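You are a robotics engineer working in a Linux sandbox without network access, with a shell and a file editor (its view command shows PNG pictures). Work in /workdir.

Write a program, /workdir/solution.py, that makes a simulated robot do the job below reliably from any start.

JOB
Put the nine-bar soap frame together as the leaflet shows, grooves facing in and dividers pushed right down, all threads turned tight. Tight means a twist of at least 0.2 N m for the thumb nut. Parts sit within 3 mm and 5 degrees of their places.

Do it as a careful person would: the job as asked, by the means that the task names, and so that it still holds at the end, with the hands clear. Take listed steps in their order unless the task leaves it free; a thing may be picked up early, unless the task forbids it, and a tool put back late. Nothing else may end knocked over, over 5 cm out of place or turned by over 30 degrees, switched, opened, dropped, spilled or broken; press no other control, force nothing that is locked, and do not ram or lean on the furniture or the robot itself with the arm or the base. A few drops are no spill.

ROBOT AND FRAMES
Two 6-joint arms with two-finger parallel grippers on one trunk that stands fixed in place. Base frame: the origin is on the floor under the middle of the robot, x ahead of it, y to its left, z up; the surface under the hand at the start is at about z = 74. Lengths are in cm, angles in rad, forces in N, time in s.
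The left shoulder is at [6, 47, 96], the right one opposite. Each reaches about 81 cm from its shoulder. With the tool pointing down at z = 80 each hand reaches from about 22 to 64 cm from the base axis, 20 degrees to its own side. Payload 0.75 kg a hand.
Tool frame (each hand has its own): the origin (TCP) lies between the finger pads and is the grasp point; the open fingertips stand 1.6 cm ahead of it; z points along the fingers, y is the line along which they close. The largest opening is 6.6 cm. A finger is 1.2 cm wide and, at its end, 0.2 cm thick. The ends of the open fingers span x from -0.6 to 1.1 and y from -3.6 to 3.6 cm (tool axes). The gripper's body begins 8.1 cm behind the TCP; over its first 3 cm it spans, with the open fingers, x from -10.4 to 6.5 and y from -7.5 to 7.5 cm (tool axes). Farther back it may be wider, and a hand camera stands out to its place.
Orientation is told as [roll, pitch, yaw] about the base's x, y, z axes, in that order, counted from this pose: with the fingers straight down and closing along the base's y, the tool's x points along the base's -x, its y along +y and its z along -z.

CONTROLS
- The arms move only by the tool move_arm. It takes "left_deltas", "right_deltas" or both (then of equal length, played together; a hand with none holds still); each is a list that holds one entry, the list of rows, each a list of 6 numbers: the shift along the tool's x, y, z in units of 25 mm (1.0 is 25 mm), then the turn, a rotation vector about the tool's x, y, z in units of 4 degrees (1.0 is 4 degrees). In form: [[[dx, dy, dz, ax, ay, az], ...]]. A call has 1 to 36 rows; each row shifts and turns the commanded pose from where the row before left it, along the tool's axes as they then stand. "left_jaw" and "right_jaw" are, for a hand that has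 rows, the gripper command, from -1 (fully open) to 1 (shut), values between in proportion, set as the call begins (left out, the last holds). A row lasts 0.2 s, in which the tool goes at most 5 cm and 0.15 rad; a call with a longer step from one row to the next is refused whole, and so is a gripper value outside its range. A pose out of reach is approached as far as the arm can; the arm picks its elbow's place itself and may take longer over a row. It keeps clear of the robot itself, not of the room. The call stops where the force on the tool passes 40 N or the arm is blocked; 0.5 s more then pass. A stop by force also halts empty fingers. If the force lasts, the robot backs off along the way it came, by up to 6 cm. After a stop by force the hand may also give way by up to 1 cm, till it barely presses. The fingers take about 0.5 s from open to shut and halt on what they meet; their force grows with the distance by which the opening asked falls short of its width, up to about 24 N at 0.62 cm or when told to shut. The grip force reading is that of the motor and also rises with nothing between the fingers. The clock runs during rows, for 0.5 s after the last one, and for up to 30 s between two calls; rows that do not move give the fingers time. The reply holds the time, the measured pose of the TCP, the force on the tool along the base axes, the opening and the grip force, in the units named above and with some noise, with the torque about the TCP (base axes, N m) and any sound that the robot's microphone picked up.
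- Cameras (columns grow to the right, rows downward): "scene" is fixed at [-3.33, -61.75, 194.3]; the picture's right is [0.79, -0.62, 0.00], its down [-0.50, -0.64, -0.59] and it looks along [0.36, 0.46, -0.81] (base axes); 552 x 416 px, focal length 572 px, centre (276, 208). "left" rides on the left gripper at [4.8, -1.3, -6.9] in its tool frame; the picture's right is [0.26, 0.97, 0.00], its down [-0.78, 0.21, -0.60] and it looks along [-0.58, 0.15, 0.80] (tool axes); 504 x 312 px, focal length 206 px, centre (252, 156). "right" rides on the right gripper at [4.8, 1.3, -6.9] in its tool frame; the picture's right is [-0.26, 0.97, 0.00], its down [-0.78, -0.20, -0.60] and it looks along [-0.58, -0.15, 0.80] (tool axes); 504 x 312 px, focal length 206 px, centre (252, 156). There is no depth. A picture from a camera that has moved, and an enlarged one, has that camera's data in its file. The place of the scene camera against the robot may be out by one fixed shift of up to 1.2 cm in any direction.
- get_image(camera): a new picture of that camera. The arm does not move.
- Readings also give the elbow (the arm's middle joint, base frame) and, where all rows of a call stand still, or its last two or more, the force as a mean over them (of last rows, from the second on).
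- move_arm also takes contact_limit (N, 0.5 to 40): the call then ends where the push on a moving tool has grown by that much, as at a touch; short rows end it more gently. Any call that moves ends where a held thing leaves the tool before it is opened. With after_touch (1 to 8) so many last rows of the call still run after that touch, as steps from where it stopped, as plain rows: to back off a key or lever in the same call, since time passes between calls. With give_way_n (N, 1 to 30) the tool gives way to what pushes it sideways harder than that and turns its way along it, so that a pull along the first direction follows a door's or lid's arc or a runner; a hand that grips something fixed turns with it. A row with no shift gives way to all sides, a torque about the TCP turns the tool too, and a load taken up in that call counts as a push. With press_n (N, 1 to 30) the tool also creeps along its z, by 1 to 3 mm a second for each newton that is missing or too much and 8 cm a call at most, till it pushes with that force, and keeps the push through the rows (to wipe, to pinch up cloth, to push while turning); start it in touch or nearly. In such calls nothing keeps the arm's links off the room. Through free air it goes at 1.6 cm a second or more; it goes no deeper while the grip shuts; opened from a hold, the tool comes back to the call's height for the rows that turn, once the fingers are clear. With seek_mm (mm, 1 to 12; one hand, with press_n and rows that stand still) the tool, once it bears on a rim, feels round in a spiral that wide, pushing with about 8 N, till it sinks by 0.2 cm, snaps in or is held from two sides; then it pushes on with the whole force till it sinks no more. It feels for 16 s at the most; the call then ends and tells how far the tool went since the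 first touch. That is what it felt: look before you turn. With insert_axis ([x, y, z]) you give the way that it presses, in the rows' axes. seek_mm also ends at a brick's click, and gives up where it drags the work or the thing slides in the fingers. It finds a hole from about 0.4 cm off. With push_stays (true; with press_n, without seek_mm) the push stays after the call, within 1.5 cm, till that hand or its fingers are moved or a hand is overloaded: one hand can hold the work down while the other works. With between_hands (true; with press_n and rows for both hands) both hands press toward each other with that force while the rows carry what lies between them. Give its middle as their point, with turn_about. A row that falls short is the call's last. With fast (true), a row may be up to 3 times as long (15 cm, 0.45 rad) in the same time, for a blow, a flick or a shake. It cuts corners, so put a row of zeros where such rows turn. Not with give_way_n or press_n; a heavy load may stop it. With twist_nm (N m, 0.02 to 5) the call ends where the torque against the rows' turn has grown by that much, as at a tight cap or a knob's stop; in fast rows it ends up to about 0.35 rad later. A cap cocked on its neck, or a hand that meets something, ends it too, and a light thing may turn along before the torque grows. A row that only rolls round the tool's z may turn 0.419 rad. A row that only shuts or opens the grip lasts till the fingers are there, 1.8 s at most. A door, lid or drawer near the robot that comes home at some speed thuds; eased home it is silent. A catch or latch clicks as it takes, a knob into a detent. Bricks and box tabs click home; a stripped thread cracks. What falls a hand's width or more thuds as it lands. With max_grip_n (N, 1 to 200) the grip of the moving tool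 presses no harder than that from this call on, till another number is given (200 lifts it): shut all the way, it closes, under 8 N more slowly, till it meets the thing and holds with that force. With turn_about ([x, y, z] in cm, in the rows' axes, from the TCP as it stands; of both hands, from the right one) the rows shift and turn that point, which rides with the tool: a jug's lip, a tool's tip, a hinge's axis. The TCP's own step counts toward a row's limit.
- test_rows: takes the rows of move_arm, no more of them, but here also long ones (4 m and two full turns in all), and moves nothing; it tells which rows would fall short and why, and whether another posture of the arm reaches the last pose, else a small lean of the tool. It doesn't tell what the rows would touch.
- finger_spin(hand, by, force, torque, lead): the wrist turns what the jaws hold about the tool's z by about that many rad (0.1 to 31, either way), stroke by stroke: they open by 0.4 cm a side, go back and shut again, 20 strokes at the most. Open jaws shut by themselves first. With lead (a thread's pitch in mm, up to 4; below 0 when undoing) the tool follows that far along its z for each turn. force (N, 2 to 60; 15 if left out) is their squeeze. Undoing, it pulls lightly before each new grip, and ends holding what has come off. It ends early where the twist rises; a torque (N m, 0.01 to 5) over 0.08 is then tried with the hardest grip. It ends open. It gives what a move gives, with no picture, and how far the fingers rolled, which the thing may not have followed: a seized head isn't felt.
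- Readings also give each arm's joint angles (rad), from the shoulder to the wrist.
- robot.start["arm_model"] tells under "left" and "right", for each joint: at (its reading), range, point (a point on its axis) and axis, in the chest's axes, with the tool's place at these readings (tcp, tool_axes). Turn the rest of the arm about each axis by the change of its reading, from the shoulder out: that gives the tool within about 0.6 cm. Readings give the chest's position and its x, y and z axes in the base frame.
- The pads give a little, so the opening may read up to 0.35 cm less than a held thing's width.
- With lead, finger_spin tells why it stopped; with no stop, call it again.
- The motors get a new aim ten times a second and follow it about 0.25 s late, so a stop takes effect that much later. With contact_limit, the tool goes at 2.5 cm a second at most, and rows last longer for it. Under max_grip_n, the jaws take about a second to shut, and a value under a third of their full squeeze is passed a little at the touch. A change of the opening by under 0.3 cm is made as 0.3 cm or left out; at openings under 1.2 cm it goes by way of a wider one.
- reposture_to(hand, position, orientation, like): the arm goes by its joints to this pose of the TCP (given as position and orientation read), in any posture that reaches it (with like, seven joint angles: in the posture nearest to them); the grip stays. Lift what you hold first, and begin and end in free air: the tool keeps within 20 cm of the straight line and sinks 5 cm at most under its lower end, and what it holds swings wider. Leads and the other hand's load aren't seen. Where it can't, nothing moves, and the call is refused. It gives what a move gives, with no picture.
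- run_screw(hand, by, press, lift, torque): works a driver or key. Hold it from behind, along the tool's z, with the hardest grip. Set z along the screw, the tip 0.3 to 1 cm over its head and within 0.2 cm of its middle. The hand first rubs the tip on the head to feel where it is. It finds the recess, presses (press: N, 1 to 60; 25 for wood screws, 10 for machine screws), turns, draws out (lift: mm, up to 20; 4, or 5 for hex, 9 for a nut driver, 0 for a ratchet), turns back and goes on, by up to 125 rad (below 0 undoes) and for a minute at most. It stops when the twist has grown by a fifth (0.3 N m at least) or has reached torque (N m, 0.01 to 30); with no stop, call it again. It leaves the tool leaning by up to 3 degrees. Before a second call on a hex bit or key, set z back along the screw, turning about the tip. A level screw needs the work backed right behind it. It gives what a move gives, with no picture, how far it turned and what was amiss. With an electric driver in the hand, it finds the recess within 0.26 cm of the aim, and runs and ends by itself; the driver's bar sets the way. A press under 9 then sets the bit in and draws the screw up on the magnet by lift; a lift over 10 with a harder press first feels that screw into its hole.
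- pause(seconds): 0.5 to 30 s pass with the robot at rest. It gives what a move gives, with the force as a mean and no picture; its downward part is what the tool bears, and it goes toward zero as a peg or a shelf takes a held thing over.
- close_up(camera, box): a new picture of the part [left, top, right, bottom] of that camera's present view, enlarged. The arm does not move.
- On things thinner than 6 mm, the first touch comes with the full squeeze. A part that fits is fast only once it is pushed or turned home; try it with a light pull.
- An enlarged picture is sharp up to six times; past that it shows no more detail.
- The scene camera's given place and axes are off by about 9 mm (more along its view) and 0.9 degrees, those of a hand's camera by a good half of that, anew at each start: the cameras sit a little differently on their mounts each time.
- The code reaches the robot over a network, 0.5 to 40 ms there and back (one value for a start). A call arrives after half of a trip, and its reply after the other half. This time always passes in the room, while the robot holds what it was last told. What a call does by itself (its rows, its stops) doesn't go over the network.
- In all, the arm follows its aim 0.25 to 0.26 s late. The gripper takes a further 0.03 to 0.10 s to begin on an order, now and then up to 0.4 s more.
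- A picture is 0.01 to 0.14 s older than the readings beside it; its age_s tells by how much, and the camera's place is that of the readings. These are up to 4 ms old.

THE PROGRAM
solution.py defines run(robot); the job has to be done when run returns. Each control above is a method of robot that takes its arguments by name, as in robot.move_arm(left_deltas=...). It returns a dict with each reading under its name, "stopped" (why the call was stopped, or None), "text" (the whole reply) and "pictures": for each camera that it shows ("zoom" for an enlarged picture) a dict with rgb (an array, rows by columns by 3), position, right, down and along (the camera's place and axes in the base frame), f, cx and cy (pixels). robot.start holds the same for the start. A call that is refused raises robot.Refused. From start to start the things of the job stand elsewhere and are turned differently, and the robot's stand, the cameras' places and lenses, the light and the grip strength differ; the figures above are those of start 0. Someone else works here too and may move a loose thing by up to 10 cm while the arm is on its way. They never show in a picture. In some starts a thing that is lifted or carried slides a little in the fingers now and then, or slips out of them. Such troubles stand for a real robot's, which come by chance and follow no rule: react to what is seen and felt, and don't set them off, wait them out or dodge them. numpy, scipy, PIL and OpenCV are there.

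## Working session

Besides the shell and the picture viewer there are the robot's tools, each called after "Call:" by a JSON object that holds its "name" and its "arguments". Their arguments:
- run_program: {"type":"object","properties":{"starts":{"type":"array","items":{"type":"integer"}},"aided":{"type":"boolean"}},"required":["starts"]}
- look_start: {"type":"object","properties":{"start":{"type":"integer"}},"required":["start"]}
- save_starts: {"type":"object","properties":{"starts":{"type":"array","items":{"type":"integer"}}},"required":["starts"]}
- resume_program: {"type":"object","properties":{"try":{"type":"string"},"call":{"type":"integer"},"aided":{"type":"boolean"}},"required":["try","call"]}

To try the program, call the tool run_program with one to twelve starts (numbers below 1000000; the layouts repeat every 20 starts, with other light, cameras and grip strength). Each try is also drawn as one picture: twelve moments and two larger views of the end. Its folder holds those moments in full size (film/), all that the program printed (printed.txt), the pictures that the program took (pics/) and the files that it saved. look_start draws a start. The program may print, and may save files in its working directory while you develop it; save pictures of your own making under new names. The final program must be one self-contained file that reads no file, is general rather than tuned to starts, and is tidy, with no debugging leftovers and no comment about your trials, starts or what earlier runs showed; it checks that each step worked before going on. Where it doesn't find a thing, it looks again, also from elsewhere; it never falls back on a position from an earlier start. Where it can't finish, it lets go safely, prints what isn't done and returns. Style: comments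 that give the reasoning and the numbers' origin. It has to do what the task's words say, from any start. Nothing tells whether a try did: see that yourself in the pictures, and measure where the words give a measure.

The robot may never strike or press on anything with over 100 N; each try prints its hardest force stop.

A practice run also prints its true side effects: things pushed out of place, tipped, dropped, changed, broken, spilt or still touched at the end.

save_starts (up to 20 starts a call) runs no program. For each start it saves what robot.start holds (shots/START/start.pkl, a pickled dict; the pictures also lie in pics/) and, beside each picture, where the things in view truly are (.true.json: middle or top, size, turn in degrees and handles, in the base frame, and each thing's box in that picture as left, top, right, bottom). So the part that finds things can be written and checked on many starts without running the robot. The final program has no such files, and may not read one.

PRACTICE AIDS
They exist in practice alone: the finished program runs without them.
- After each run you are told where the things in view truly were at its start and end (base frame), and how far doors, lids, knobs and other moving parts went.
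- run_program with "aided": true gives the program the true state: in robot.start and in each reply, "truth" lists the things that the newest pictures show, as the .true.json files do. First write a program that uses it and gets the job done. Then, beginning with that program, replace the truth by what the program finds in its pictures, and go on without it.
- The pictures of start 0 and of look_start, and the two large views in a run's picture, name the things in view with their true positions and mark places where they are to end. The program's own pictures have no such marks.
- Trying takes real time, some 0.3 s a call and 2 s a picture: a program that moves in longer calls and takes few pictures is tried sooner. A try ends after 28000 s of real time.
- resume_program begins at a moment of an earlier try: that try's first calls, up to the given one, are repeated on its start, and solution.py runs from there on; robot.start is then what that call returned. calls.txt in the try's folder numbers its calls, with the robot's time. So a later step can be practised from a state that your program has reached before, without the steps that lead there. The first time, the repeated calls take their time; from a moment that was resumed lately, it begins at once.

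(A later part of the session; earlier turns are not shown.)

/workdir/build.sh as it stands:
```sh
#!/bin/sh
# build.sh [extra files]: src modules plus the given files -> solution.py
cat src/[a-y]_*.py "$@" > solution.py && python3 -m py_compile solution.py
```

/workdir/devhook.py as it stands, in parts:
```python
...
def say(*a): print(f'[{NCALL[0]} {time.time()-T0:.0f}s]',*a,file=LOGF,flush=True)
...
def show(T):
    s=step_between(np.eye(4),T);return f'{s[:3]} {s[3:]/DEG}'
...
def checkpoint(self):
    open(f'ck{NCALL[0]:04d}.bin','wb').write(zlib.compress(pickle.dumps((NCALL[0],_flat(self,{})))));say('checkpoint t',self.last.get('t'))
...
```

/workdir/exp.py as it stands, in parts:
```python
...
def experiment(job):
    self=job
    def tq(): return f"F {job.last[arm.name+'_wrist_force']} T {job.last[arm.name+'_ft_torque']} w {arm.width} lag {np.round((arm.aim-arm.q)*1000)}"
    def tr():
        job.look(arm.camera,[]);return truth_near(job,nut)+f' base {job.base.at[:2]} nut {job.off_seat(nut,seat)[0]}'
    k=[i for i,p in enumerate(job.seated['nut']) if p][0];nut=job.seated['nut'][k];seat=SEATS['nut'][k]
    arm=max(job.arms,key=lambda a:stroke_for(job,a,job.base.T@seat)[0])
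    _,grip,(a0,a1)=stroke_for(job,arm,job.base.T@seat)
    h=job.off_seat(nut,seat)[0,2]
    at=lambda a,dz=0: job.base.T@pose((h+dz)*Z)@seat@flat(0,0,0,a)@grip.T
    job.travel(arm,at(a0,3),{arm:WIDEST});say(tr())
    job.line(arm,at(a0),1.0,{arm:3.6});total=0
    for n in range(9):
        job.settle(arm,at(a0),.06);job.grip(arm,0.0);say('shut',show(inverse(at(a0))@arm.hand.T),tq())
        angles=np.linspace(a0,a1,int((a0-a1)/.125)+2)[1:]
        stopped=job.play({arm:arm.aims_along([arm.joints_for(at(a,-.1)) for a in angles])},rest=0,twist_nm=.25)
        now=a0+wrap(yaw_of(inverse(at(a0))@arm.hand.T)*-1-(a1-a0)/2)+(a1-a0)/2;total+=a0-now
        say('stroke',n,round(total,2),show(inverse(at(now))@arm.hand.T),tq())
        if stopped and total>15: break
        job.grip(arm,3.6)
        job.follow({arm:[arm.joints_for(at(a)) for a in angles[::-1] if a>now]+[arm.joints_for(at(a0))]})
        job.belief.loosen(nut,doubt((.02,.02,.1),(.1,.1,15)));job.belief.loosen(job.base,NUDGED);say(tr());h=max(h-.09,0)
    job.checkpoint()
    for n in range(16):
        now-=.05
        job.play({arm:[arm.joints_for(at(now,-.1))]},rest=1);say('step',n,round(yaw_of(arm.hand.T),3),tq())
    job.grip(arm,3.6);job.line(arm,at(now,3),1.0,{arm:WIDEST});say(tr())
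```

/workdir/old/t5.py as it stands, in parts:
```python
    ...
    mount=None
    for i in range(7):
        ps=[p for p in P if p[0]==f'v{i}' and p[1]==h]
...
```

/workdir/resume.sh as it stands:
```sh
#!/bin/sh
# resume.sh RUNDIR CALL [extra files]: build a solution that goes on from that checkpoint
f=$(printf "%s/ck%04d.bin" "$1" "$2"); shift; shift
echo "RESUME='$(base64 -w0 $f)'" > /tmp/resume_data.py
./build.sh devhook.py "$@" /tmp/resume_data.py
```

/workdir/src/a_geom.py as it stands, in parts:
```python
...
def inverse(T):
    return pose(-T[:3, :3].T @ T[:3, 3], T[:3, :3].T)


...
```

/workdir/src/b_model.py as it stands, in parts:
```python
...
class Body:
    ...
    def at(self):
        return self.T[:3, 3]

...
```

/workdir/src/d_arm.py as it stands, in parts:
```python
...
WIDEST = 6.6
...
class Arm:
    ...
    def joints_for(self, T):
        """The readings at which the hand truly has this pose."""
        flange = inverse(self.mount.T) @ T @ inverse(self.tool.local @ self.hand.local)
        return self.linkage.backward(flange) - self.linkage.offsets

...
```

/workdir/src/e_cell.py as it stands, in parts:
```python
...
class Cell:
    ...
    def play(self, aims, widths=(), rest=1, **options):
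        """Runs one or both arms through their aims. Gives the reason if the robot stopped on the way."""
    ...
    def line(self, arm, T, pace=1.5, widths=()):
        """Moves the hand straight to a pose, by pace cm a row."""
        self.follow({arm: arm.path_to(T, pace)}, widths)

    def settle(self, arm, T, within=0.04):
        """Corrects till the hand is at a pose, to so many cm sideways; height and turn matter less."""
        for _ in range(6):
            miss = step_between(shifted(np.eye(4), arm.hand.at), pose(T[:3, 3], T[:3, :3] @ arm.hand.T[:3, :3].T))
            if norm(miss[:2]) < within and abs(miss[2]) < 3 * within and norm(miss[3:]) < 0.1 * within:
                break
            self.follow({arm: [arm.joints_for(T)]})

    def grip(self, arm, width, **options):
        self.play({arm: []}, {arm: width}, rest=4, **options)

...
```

Call:
{"name": "resume_program", "arguments": {"try": "021_start20", "call": 690, "aided": true}}

```text
start 20: the program ran to its end; ended at 1315 s after 81 calls; force stops 0; side effects: none; picture: runs/022_start20/film.png
truly, at the start (base frame, cm): frame base middle [51.7, -1.7, 78.4], turned 170.0 degrees; frame side middle [53.2, 30.9, 77.1], turned -88.0 degrees; frame side middle [57.6, 31.0, 77.1], turned -88.0 degrees; frame end middle [53.8, -27.5, 77.1], turned -90.0 degrees; frame end middle [58.2, -27.5, 77.1], turned -90.0 degrees; long divider middle [45.6, 30.7, 76.9], turned -88.0 degrees; long divider middle [49.2, 30.8, 76.9], turned -88.0 degrees; cross divider middle [46.2, -27.5, 76.9], turned -90.0 degrees; cross divider middle [49.8, -27.5, 76.9], turned -90.0 degrees; clamp bar middle [41.4, 30.5, 76.2], turned -88.0 degrees; clamp bar middle [30.6, 28.8, 74.6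], turned -95.0 degrees; thumb nut middle [32.0, -6.2, 74.8], turned -146.0 degrees; thumb nut middle [39.7, -25.1, 75.6], turned 90.0 degrees; thumb nut middle [38.5, -30.6, 75.6], turned -5.0 degrees; thumb nut middle [69.7, -37.5, 74.8], turned -123.0 degrees; long parts rack middle [47.6, 30.7, 75.1], turned -88.0 degrees
truly, at the end (base frame, cm): frame base middle [40.8, 1.1, 78.4], turned 171.0 degrees; frame side middle [42.1, 9.0, 77.9], turned -9.0 degrees; frame side middle [39.6, -6.9, 77.9], turned 171.0 degrees; frame end middle [30.5, 2.7, 77.9], turned 81.0 degrees; frame end middle [51.2, -0.6, 77.9], turned -99.0 degrees; long divider middle [41.2, 3.5, 78.1], turned -9.0 degrees; long divider middle [40.5, -1.5, 78.1], turned 171.0 degrees; cross divider middle [37.6, 1.5, 78.1], turned -99.0 degrees; cross divider middle [44.1, 0.5, 78.1], turned -99.0 degrees; clamp bar middle [39.7, -6.9, 80.8], turned 171.0 degrees; clamp bar middle [42.0, 9.0, 80.8], turned -9.0 degrees; thumb nut middle [30.4, 10.8, 82.2], turned -10.0 degrees; thumb nut middle [39.6, -25.1, 75.6], turned 90.0 degrees; thumb nut middle [38.4, -30.6, 75.6], turned -5.0 degrees; thumb nut middle [69.7, -37.5, 74.8], turned -123.0 degrees; long parts rack middle [47.5, 30.7, 75.1], turned -88.0 degrees
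.13] w 0.0 lag [ 20.   4.  -0.  19. -15.  15.]
[771 160s] TRUE [30.4, 10.8, 82.2] y-10.0 t0 base [40.54  0.08] nut [ 0.01 -0.09  0.26]
[771 160s] end
```

```bash
cd /workdir && cut -c1-190 runs/022_start20/log.txt | head -90
```

```text
[692 28s] TRUE [28.3, 7.6, 82.8] y-151.0 t0 base [40.53  0.08] nut [-0.03 -0.01  0.64]
[697 31s] shut [-0.07  0.    0.06] [-0.06 -0.17 -0.08] F [0.1, -0.5, 0.0] T [-0.14, -0.05, 0.0] w 2.44 lag [-0. -1.  1. -1. -4.  0.]
[699 41s] stroke 0 5.58 [-0.03 -0.03  0.19] [ 0.08 -0.02  0.  ] F [2.8, -3.3, -1.7] T [0.0, 0.15, 0.07] w 2.42 lag [ 1. -2.  0. -3. -1.  7.]
[703 45s] TRUE [28.3, 7.6, 82.7] y-109.0 t0 base [40.53  0.09] nut [-0.03 -0.02  0.65]
[706 47s] shut [ 0.01 -0.02 -0.1 ] [-0.09  0.08 -0.37] F [-1.2, 1.3, -0.8] T [-0.09, 0.06, 0.0] w 2.47 lag [-0.  1.  0.  1. -1.  2.]
[708 55s] stroke 1 11.16 [-0.01 -0.12  0.01] [-0.11  0.16  0.  ] F [0.0, 1.6, 0.3] T [-0.18, 0.18, 0.05] w 2.42 lag [-3.  5. -5.  1.  3.  2.]
[712 59s] TRUE [28.4, 7.7, 82.6] y-64.0 t0 base [40.56  0.12] nut [-0.02 -0.04  0.6 ]
[715 60s] shut [-0.02 -0.02 -0.07] [-0.04  0.09 -0.04] F [-1.1, 1.0, 0.4] T [-0.04, -0.05, 0.01] w 2.47 lag [-1.  1. -1.  0.  1. -1.]
[717 69s] stroke 2 16.74 [ 0.01 -0.02  0.06] [-0.02  0.13  0.  ] F [0.1, -0.6, 0.3] T [0.13, 0.08, 0.1] w 2.42 lag [-0.  2. -1. -0.  2.  4.]
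[721 73s] TRUE [28.4, 7.7, 82.5] y-19.0 t0 base [40.56  0.12] nut [-0.02 -0.06  0.53]
[722 74s] shut [-0.02 -0.02 -0.12] [-0.07 -0.17 -0.03] F [-0.5, 0.6, -0.2] T [-0.12, -0.04, 0.04] w 2.47 lag [ 0.  0. -0. -0. -1.  0.]
[724 83s] stroke 3 22.32 [-0.08 -0.01  0.01] [ 0.02 -0.1   0.  ] F [-2.1, 1.9, 1.6] T [-0.16, 0.08, 0.02] w 2.39 lag [ 0.  3. -1.  1. -3.  6.]
[728 88s] TRUE [28.4, 7.7, 82.5] y28.0 t0 base [40.56  0.13] nut [-0.   -0.07  0.46]
[729 89s] shut [-0.04 -0.01 -0.01] [-0.13 -0.11 -0.08] F [0.2, 0.6, 0.2] T [-0.13, 0.03, -0.03] w 2.44 lag [-0. -1. -0.  0. -0.  0.]
[731 99s] stroke 4 27.9 [-0.03  0.04  0.09] [ 0.07 -0.09  0.  ] F [-2.2, 3.0, 0.4] T [-0.3, -0.09, 0.01] w 2.42 lag [ 1. -0.  1. -0. -2.  4.]
[735 104s] TRUE [28.4, 7.7, 82.4] y71.0 t0 base [40.55  0.12] nut [-0.   -0.08  0.39]
[737 105s] shut [-0.04 -0.04 -0.08] [ 0.08 -0.02  0.1 ] F [0.1, 0.8, -1.0] T [-0.08, 0.08, -0.03] w 2.47 lag [-0.  1. -0. -1. -1. -1.]
[739 117s] stroke 5 33.48 [-0.06  0.04  0.02] [-0.07 -0.15 -0.  ] F [-0.2, -0.5, 1.3] T [-0.19, 0.13, -0.01] w 2.39 lag [ 0.  1.  1.  3. -4.  6.]
[743 122s] TRUE [28.3, 7.6, 82.3] y118.0 t0 base [40.55  0.09] nut [ 0.   -0.09  0.32]
[744 123s] shut [-0.06 -0.04 -0.1 ] [-0.2  -0.08 -0.02] F [-2.0, 0.0, -0.1] T [-0.13, 0.04, -0.06] w 2.44 lag [-0. -0.  0.  1. -1. -0.]
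[746 134s] stroke 6 39.06 [-0.09  0.01  0.02] [ 0.04 -0.28  0.  ] F [1.3, -3.0, 3.7] T [0.21, 0.26, 0.11] w 2.39 lag [ 0.  1.  1.  2. -7.  4.]
[750 138s] TRUE [28.3, 7.6, 82.2] y163.0 t0 base [40.54  0.08] nut [ 0.01 -0.09  0.26]
[751 139s] shut [-0.05 -0.04 -0.14] [-0.04 -0.3  -0.05] F [-1.3, 3.7, -0.9] T [-0.19, -0.06, -0.02] w 2.44 lag [-0.  0.  0. -2. -2.  1.]
[752 147s] stopped: stopped in row 36 (left hand): the held thing left the tool; the commanded pose is now the measured one
[752 147s] stroke 7 43.41 [-1.43 -0.13 -0.18] [-0.04 -0.94 -0.  ] F [1.0, -1.8, 1.7] T [0.15, 0.09, 0.02] w 0.0 lag [0. 0. 0. 0. 0. 0.]
[752 147s] checkpoint t 1296.4
[753 148s] step 0 0.489 F [-11.6, 5.4, 2.9] T [-0.15, 0.04, 0.1] w 0.0 lag [ 20.   6.   1.  20. -10.   8.]
[754 148s] step 1 0.444 F [-11.4, 4.8, 6.8] T [-0.04, -0.04, 0.1] w 0.0 lag [ 20.   5.   2.  18. -12.  14.]
[755 149s] step 2 0.395 F [-12.2, 5.1, 7.5] T [-0.09, -0.03, 0.15] w 0.0 lag [ 20.   5.   2.  18. -13.  15.]
[756 149s] step 3 0.341 F [-11.5, 5.3, 9.0] T [-0.02, -0.15, 0.1] w 0.0 lag [ 18.   4.   3.  21. -15.   7.]
[757 150s] step 4 0.3 F [-12.6, 4.6, 6.5] T [-0.07, -0.02, 0.17] w 0.0 lag [ 19.   5.   2.  21. -16.  18.]
[758 151s] step 5 0.247 F [-11.1, 4.2, 5.9] T [-0.05, -0.01, 0.13] w 0.0 lag [ 19.   4.   3.  20. -17.  15.]
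[759 151s] step 6 0.192 F [-11.8, 4.1, 4.4] T [-0.1, -0.05, 0.1] w 0.0 lag [ 19.   3.   4.  19. -19.  11.]
[760 152s] step 7 0.149 F [-8.5, -1.3, 11.2] T [0.24, 0.13, 0.15] w 0.0 lag [ 19.   4.   1.  20. -14.  18.]
[761 152s] step 8 0.101 F [-10.0, 2.7, 6.7] T [-0.06, 0.0, 0.15] w 0.0 lag [ 19.   4.   1.  20. -15.  19.]
[762 153s] step 9 0.048 F [-8.9, 1.2, 10.1] T [0.08, 0.05, 0.21] w 0.0 lag [ 20.   5.  -1.  20. -15.  16.]
[763 154s] step 10 -0.012 F [-9.0, 2.0, 6.7] T [0.01, -0.12, 0.08] w 0.0 lag [ 20.   5.  -1.  20. -11.   7.]
[764 154s] step 11 -0.054 F [-9.3, 0.9, 5.1] T [-0.07, 0.0, 0.13] w 0.0 lag [ 20.   5.  -1.  20. -12.  14.]
[765 155s] step 12 -0.104 F [-8.6, 1.5, 5.2] T [-0.1, 0.03, 0.13] w 0.0 lag [ 20.   5.  -0.  20. -14.  15.]
[766 155s] step 13 -0.16 F [-8.6, -0.2, 7.3] T [0.19, 0.17, 0.15] w 0.0 lag [ 19.   4.   1.  21. -17.   8.]
[767 156s] step 14 -0.202 F [-8.6, -0.1, 9.2] T [0.16, 0.05, 0.13] w 0.0 lag [ 19.   4.  -1.  21. -14.  16.]
[768 157s] step 15 -0.254 F [-9.3, 0.6, 5.2] T [0.03, 0.05, 0.13] w 0.0 lag [ 20.   4.  -0.  19. -15.  15.]
[771 160s] TRUE [30.4, 10.8, 82.2] y-10.0 t0 base [40.54  0.08] nut [ 0.01 -0.09  0.26]
[771 160s] end
```

```bash
cd /workdir && python3 - <<'E'
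s=open('exp.py').read()
s=s.replace("range(9)","range(7)").replace("say('shut',show(inverse(at(a0))@arm.hand.T),tq())","").replace("say('stroke',n,round(total,2),show(inverse(at(now))@arm.hand.T),tq())","").replace("say(tr());h=max","tr();h=max")
a=s.index("    job.checkpoint()\n    for n in range(16)")
s=s[:a]+'''    job.checkpoint()
    job.settle(arm,at(a0),.06);job.grip(arm,0.0);now=a0;hot=0
    for n in range(60):
        now-=.05 if hot else .1
        job.play({arm:[arm.joints_for(at(now,-.1))]},rest=1)
        lag=(arm.aim-arm.q)[5]
        hot+=hot>0 or lag>.03
        if hot or n%4==0: say('step',n,round(a0-now,2),show(inverse(at(now))@arm.hand.T),tq())
        if hot>14: break
    job.grip(arm,3.6);job.line(arm,at(now,3),1.0,{arm:WIDEST});say(tr())
'''
open('exp.py','w').write(s)
E
./resume.sh runs/021_start20 690 exp.py
```

```text
(no output)
```

Call:
{"name": "resume_program", "arguments": {"try": "021_start20", "call": 690, "aided": true}}

```text
start 20: the program ran to its end; ended at 1350 s after 133 calls; force stops 0; side effects: none; picture: runs/023_start20/film.png
truly, at the start (base frame, cm): frame base middle [51.7, -1.7, 78.4], turned 170.0 degrees; frame side middle [53.2, 30.9, 77.1], turned -88.0 degrees; frame side middle [57.6, 31.0, 77.1], turned -88.0 degrees; frame end middle [53.8, -27.5, 77.1], turned -90.0 degrees; frame end middle [58.2, -27.5, 77.1], turned -90.0 degrees; long divider middle [45.6, 30.7, 76.9], turned -88.0 degrees; long divider middle [49.2, 30.8, 76.9], turned -88.0 degrees; cross divider middle [46.2, -27.5, 76.9], turned -90.0 degrees; cross divider middle [49.8, -27.5, 76.9], turned -90.0 degrees; clamp bar middle [41.4, 30.5, 76.2], turned -88.0 degrees; clamp bar middle [30.6, 28.8,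 74.6], turned -95.0 degrees; thumb nut middle [32.0, -6.2, 74.8], turned -146.0 degrees; thumb nut middle [39.7, -25.1, 75.6], turned 90.0 degrees; thumb nut middle [38.5, -30.6, 75.6], turned -5.0 degrees; thumb nut middle [69.7, -37.5, 74.8], turned -123.0 degrees; long parts rack middle [47.6, 30.7, 75.1], turned -88.0 degrees
truly, at the end (base frame, cm): frame base middle [40.4, -0.2, 78.4], turned 178.0 degrees; frame side middle [40.7, 7.9, 77.9], turned -2.0 degrees; frame side middle [40.2, -8.3, 77.9], turned 178.0 degrees; frame end middle [30.0, 0.1, 77.9], turned 88.0 degrees; frame end middle [50.9, -0.6, 77.9], turned -92.0 degrees; long divider middle [40.5, 2.3, 78.1], turned -2.0 degrees; long divider middle [40.4, -2.8, 78.1], turned 178.0 degrees; cross divider middle [37.1, -0.1, 78.1], turned -92.0 degrees; cross divider middle [43.8, -0.4, 78.1], turned -92.0 degrees; clamp bar middle [40.2, -8.2, 80.8], turned 178.0 degrees; clamp bar middle [40.6, 7.8, 80.8], turned -2.0 degrees; thumb nut middle [28.8, 8.2, 82.2], turned 120.0 degrees; thumb nut middle [39.6, -25.1, 75.6], turned 90.0 degrees; thumb nut middle [38.4, -30.6, 75.6], turned -5.0 degrees; thumb nut middle [69.7, -37.5, 74.8], turned -123.0 degrees; long parts rack middle [47.5, 30.7, 75.1], turned -88.0 degrees
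.23] w 2.44 lag [  7.   4.  -4.   4. -14.  19.]
[823 179s] TRUE [28.8, 8.2, 82.2] y120.0 t0 base [40.71  0.38] nut [-0.01 -0.12  0.24]
[823 179s] end
```

```bash
cd /workdir && cut -c1-190 runs/023_start20/log.txt | head -50
```

```text
[692 4s] TRUE [28.3, 7.6, 82.8] y-151.0 t0 base [40.53  0.08] nut [-0.03 -0.01  0.64]
[718 48s] stopped: stopped in row 16 (left hand): the torque grew by the amount asked; the commanded pose is now the measured one
[760 118s] checkpoint t 1288.9
[763 121s] step 0 0.1 [ 0.03 -0.02 -0.13] [0.03 0.25 0.02] F [0.2, 1.6, -0.1] T [0.17, 0.32, 0.01] w 2.57 lag [-1.  6. -0.  2. -1. -2.]
[767 125s] step 4 0.5 [-0.03 -0.04 -0.14] [ 0.19  0.03 -0.4 ] F [-1.9, 2.1, 0.2] T [0.07, 0.25, 0.08] w 2.57 lag [-0.  6. -0. -2. -2.  8.]
[771 128s] step 8 0.9 [-0.07 -0.01 -0.12] [ 0.32  0.12 -0.25] F [1.9, -1.2, -0.1] T [0.28, 0.31, 0.08] w 2.57 lag [-2.  7. -5.  1.  3.  2.]
[775 131s] step 12 1.3 [-0.06  0.01 -0.12] [ 0.26 -0.06  0.05] F [-2.3, 6.0, 0.1] T [-0.2, -0.14, 0.02] w 2.57 lag [-1.  7. -3. -1.  1. -2.]
[779 135s] step 16 1.7 [-0.08  0.05 -0.09] [ 0.28  0.02 -0.55] F [-1.5, 3.0, 0.1] T [-0.17, -0.06, 0.07] w 2.57 lag [-3.  6. -3.  3.  1.  5.]
[783 139s] step 20 2.1 [-0.06  0.09 -0.12] [ 0.22 -0.07 -0.2 ] F [-3.8, 5.9, 0.2] T [-0.34, -0.18, 0.02] w 2.57 lag [-3.  6. -2.  3. -1. -1.]
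[787 142s] step 24 2.5 [-0.03  0.09 -0.09] [ 0.15 -0.12 -0.17] F [-0.8, 2.2, 0.6] T [-0.02, 0.22, 0.05] w 2.57 lag [-3.  5. -1.  2. -1. -1.]
[791 147s] step 28 2.9 [ 0.03  0.09 -0.1 ] [-0.06 -0.02 -0.75] F [-0.5, 0.4, 1.0] T [-0.07, 0.33, 0.07] w 2.57 lag [-2.  4.  0. -1. -4. 12.]
[795 150s] step 32 3.3 [ 0.05  0.07 -0.1 ] [ 0.04  0.03 -0.91] F [-1.5, 1.4, 5.0] T [-0.13, -0.01, 0.15] w 2.57 lag [-2.  3.  2.  0. -6. 14.]
[799 154s] step 36 3.7 [ 0.06  0.02 -0.06] [ 0.11  0.11 -1.01] F [1.4, -2.6, 7.1] T [0.32, 0.16, 0.24] w 2.57 lag [-1.  2.  3. -0. -8. 17.]
[803 159s] step 40 4.1 [-0.15  0.01 -0.07] [ 0.22  0.04 -0.98] F [-2.5, 2.1, 6.2] T [0.05, 0.17, 0.25] w 2.55 lag [  3.  -1.   8.   0. -11.  20.]
[806 161s] step 43 4.4 [-0.34 -0.02 -0.02] [ 0.22 -0.11 -1.52] F [-4.8, 3.5, 5.0] T [-0.04, 0.06, 0.35] w 2.39 lag [ 7.  1.  3.  2. -8. 33.]
[807 163s] step 44 4.45 [-0.31 -0.   -0.03] [ 0.29 -0.12 -1.55] F [-1.3, -1.2, 7.9] T [0.27, 0.22, 0.47] w 2.39 lag [  6.   0.   4.   2. -10.  32.]
[808 164s] step 45 4.5 [-0.3  -0.01 -0.02] [-0.04 -0.25 -1.64] F [-3.7, 0.8, 5.1] T [0.19, 0.17, 0.47] w 2.39 lag [ 5.  4. -2.  5. -2. 31.]
[809 165s] step 46 4.55 [-0.35 -0.01 -0.02] [ 0.03 -0.26 -1.62] F [-4.5, 0.9, 9.3] T [0.1, 0.02, 0.45] w 2.42 lag [ 6.  4. -2.  5. -3. 31.]
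[810 166s] step 47 4.6 [-0.35 -0.   -0.02] [ 0.14 -0.26 -1.56] F [-5.1, 3.0, 1.1] T [-0.18, 0.04, 0.45] w 2.42 lag [ 6.  3. -0.  4. -6. 31.]
[811 168s] step 48 4.65 [-0.33 -0.01  0.01] [ 0.16 -0.26 -1.63] F [-4.3, 2.5, 0.0] T [-0.19, 0.09, 0.45] w 2.42 lag [ 5.  2. -1.  4. -6. 32.]
[812 169s] step 49 4.7 [-0.32 -0.01  0.01] [ 0.19 -0.26 -2.  ] F [-4.4, 2.6, 7.4] T [0.27, 0.11, 0.57] w 2.42 lag [ 5.  2. -1.  4. -6. 38.]
[813 170s] step 50 4.75 [-0.36 -0.02  0.01] [ 0.21 -0.25 -2.3 ] F [-4.4, 2.6, 7.2] T [0.21, 0.19, 0.58] w 2.42 lag [ 6.  3. -2.  3. -6. 45.]
[814 171s] step 51 4.8 [-0.38 -0.01  0.01] [ 0.24 -0.33 -2.35] F [-3.9, 4.3, 10.0] T [0.13, 0.02, 0.56] w 2.42 lag [ 6.  3. -2.  4. -7. 45.]
[815 173s] step 52 4.85 [-0.36 -0.03 -0.  ] [ 0.26 -0.32 -2.5 ] F [-5.2, 1.3, 3.4] T [0.08, 0.1, 0.6] w 2.42 lag [ 5.  4. -3.  3. -8. 47.]
[816 174s] step 53 4.9 [-0.36 -0.03  0.01] [ 0.28 -0.37 -2.42] F [-6.0, 3.2, 7.5] T [0.03, -0.03, 0.63] w 2.44 lag [ 5.  3. -2.  3. -8. 46.]
[817 175s] step 54 4.95 [-0.4  -0.02  0.03] [ 0.34 -0.42 -2.59] F [-4.9, 3.5, 9.2] T [0.03, -0.04, 0.56] w 2.47 lag [ 6.  3. -3.  3. -9. 50.]
[818 176s] step 55 5.0 [-0.48 -0.03  0.02] [ 0.45 -0.54 -2.25] F [-7.9, 5.1, 5.4] T [-0.03, -0.05, 0.55] w 2.47 lag [  7.   4.  -3.   3. -12.  44.]
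[819 176s] step 56 5.05 [-0.51 -0.04  0.01] [ 0.4  -0.8  -2.25] F [-6.4, 5.9, 7.2] T [0.0, 0.02, 0.6] w 2.5 lag [  5.   4.  -3.   7. -15.  41.]
[820 177s] step 57 5.1 [-0.51 -0.01  0.  ] [ 0.42 -0.67 -0.83] F [-6.4, 6.0, 6.4] T [0.25, 0.05, 0.23] w 2.44 lag [  7.   4.  -4.   4. -14.  19.]
[823 179s] TRUE [28.8, 8.2, 82.2] y120.0 t0 base [40.71  0.38] nut [-0.01 -0.12  0.24]
[823 179s] end
```

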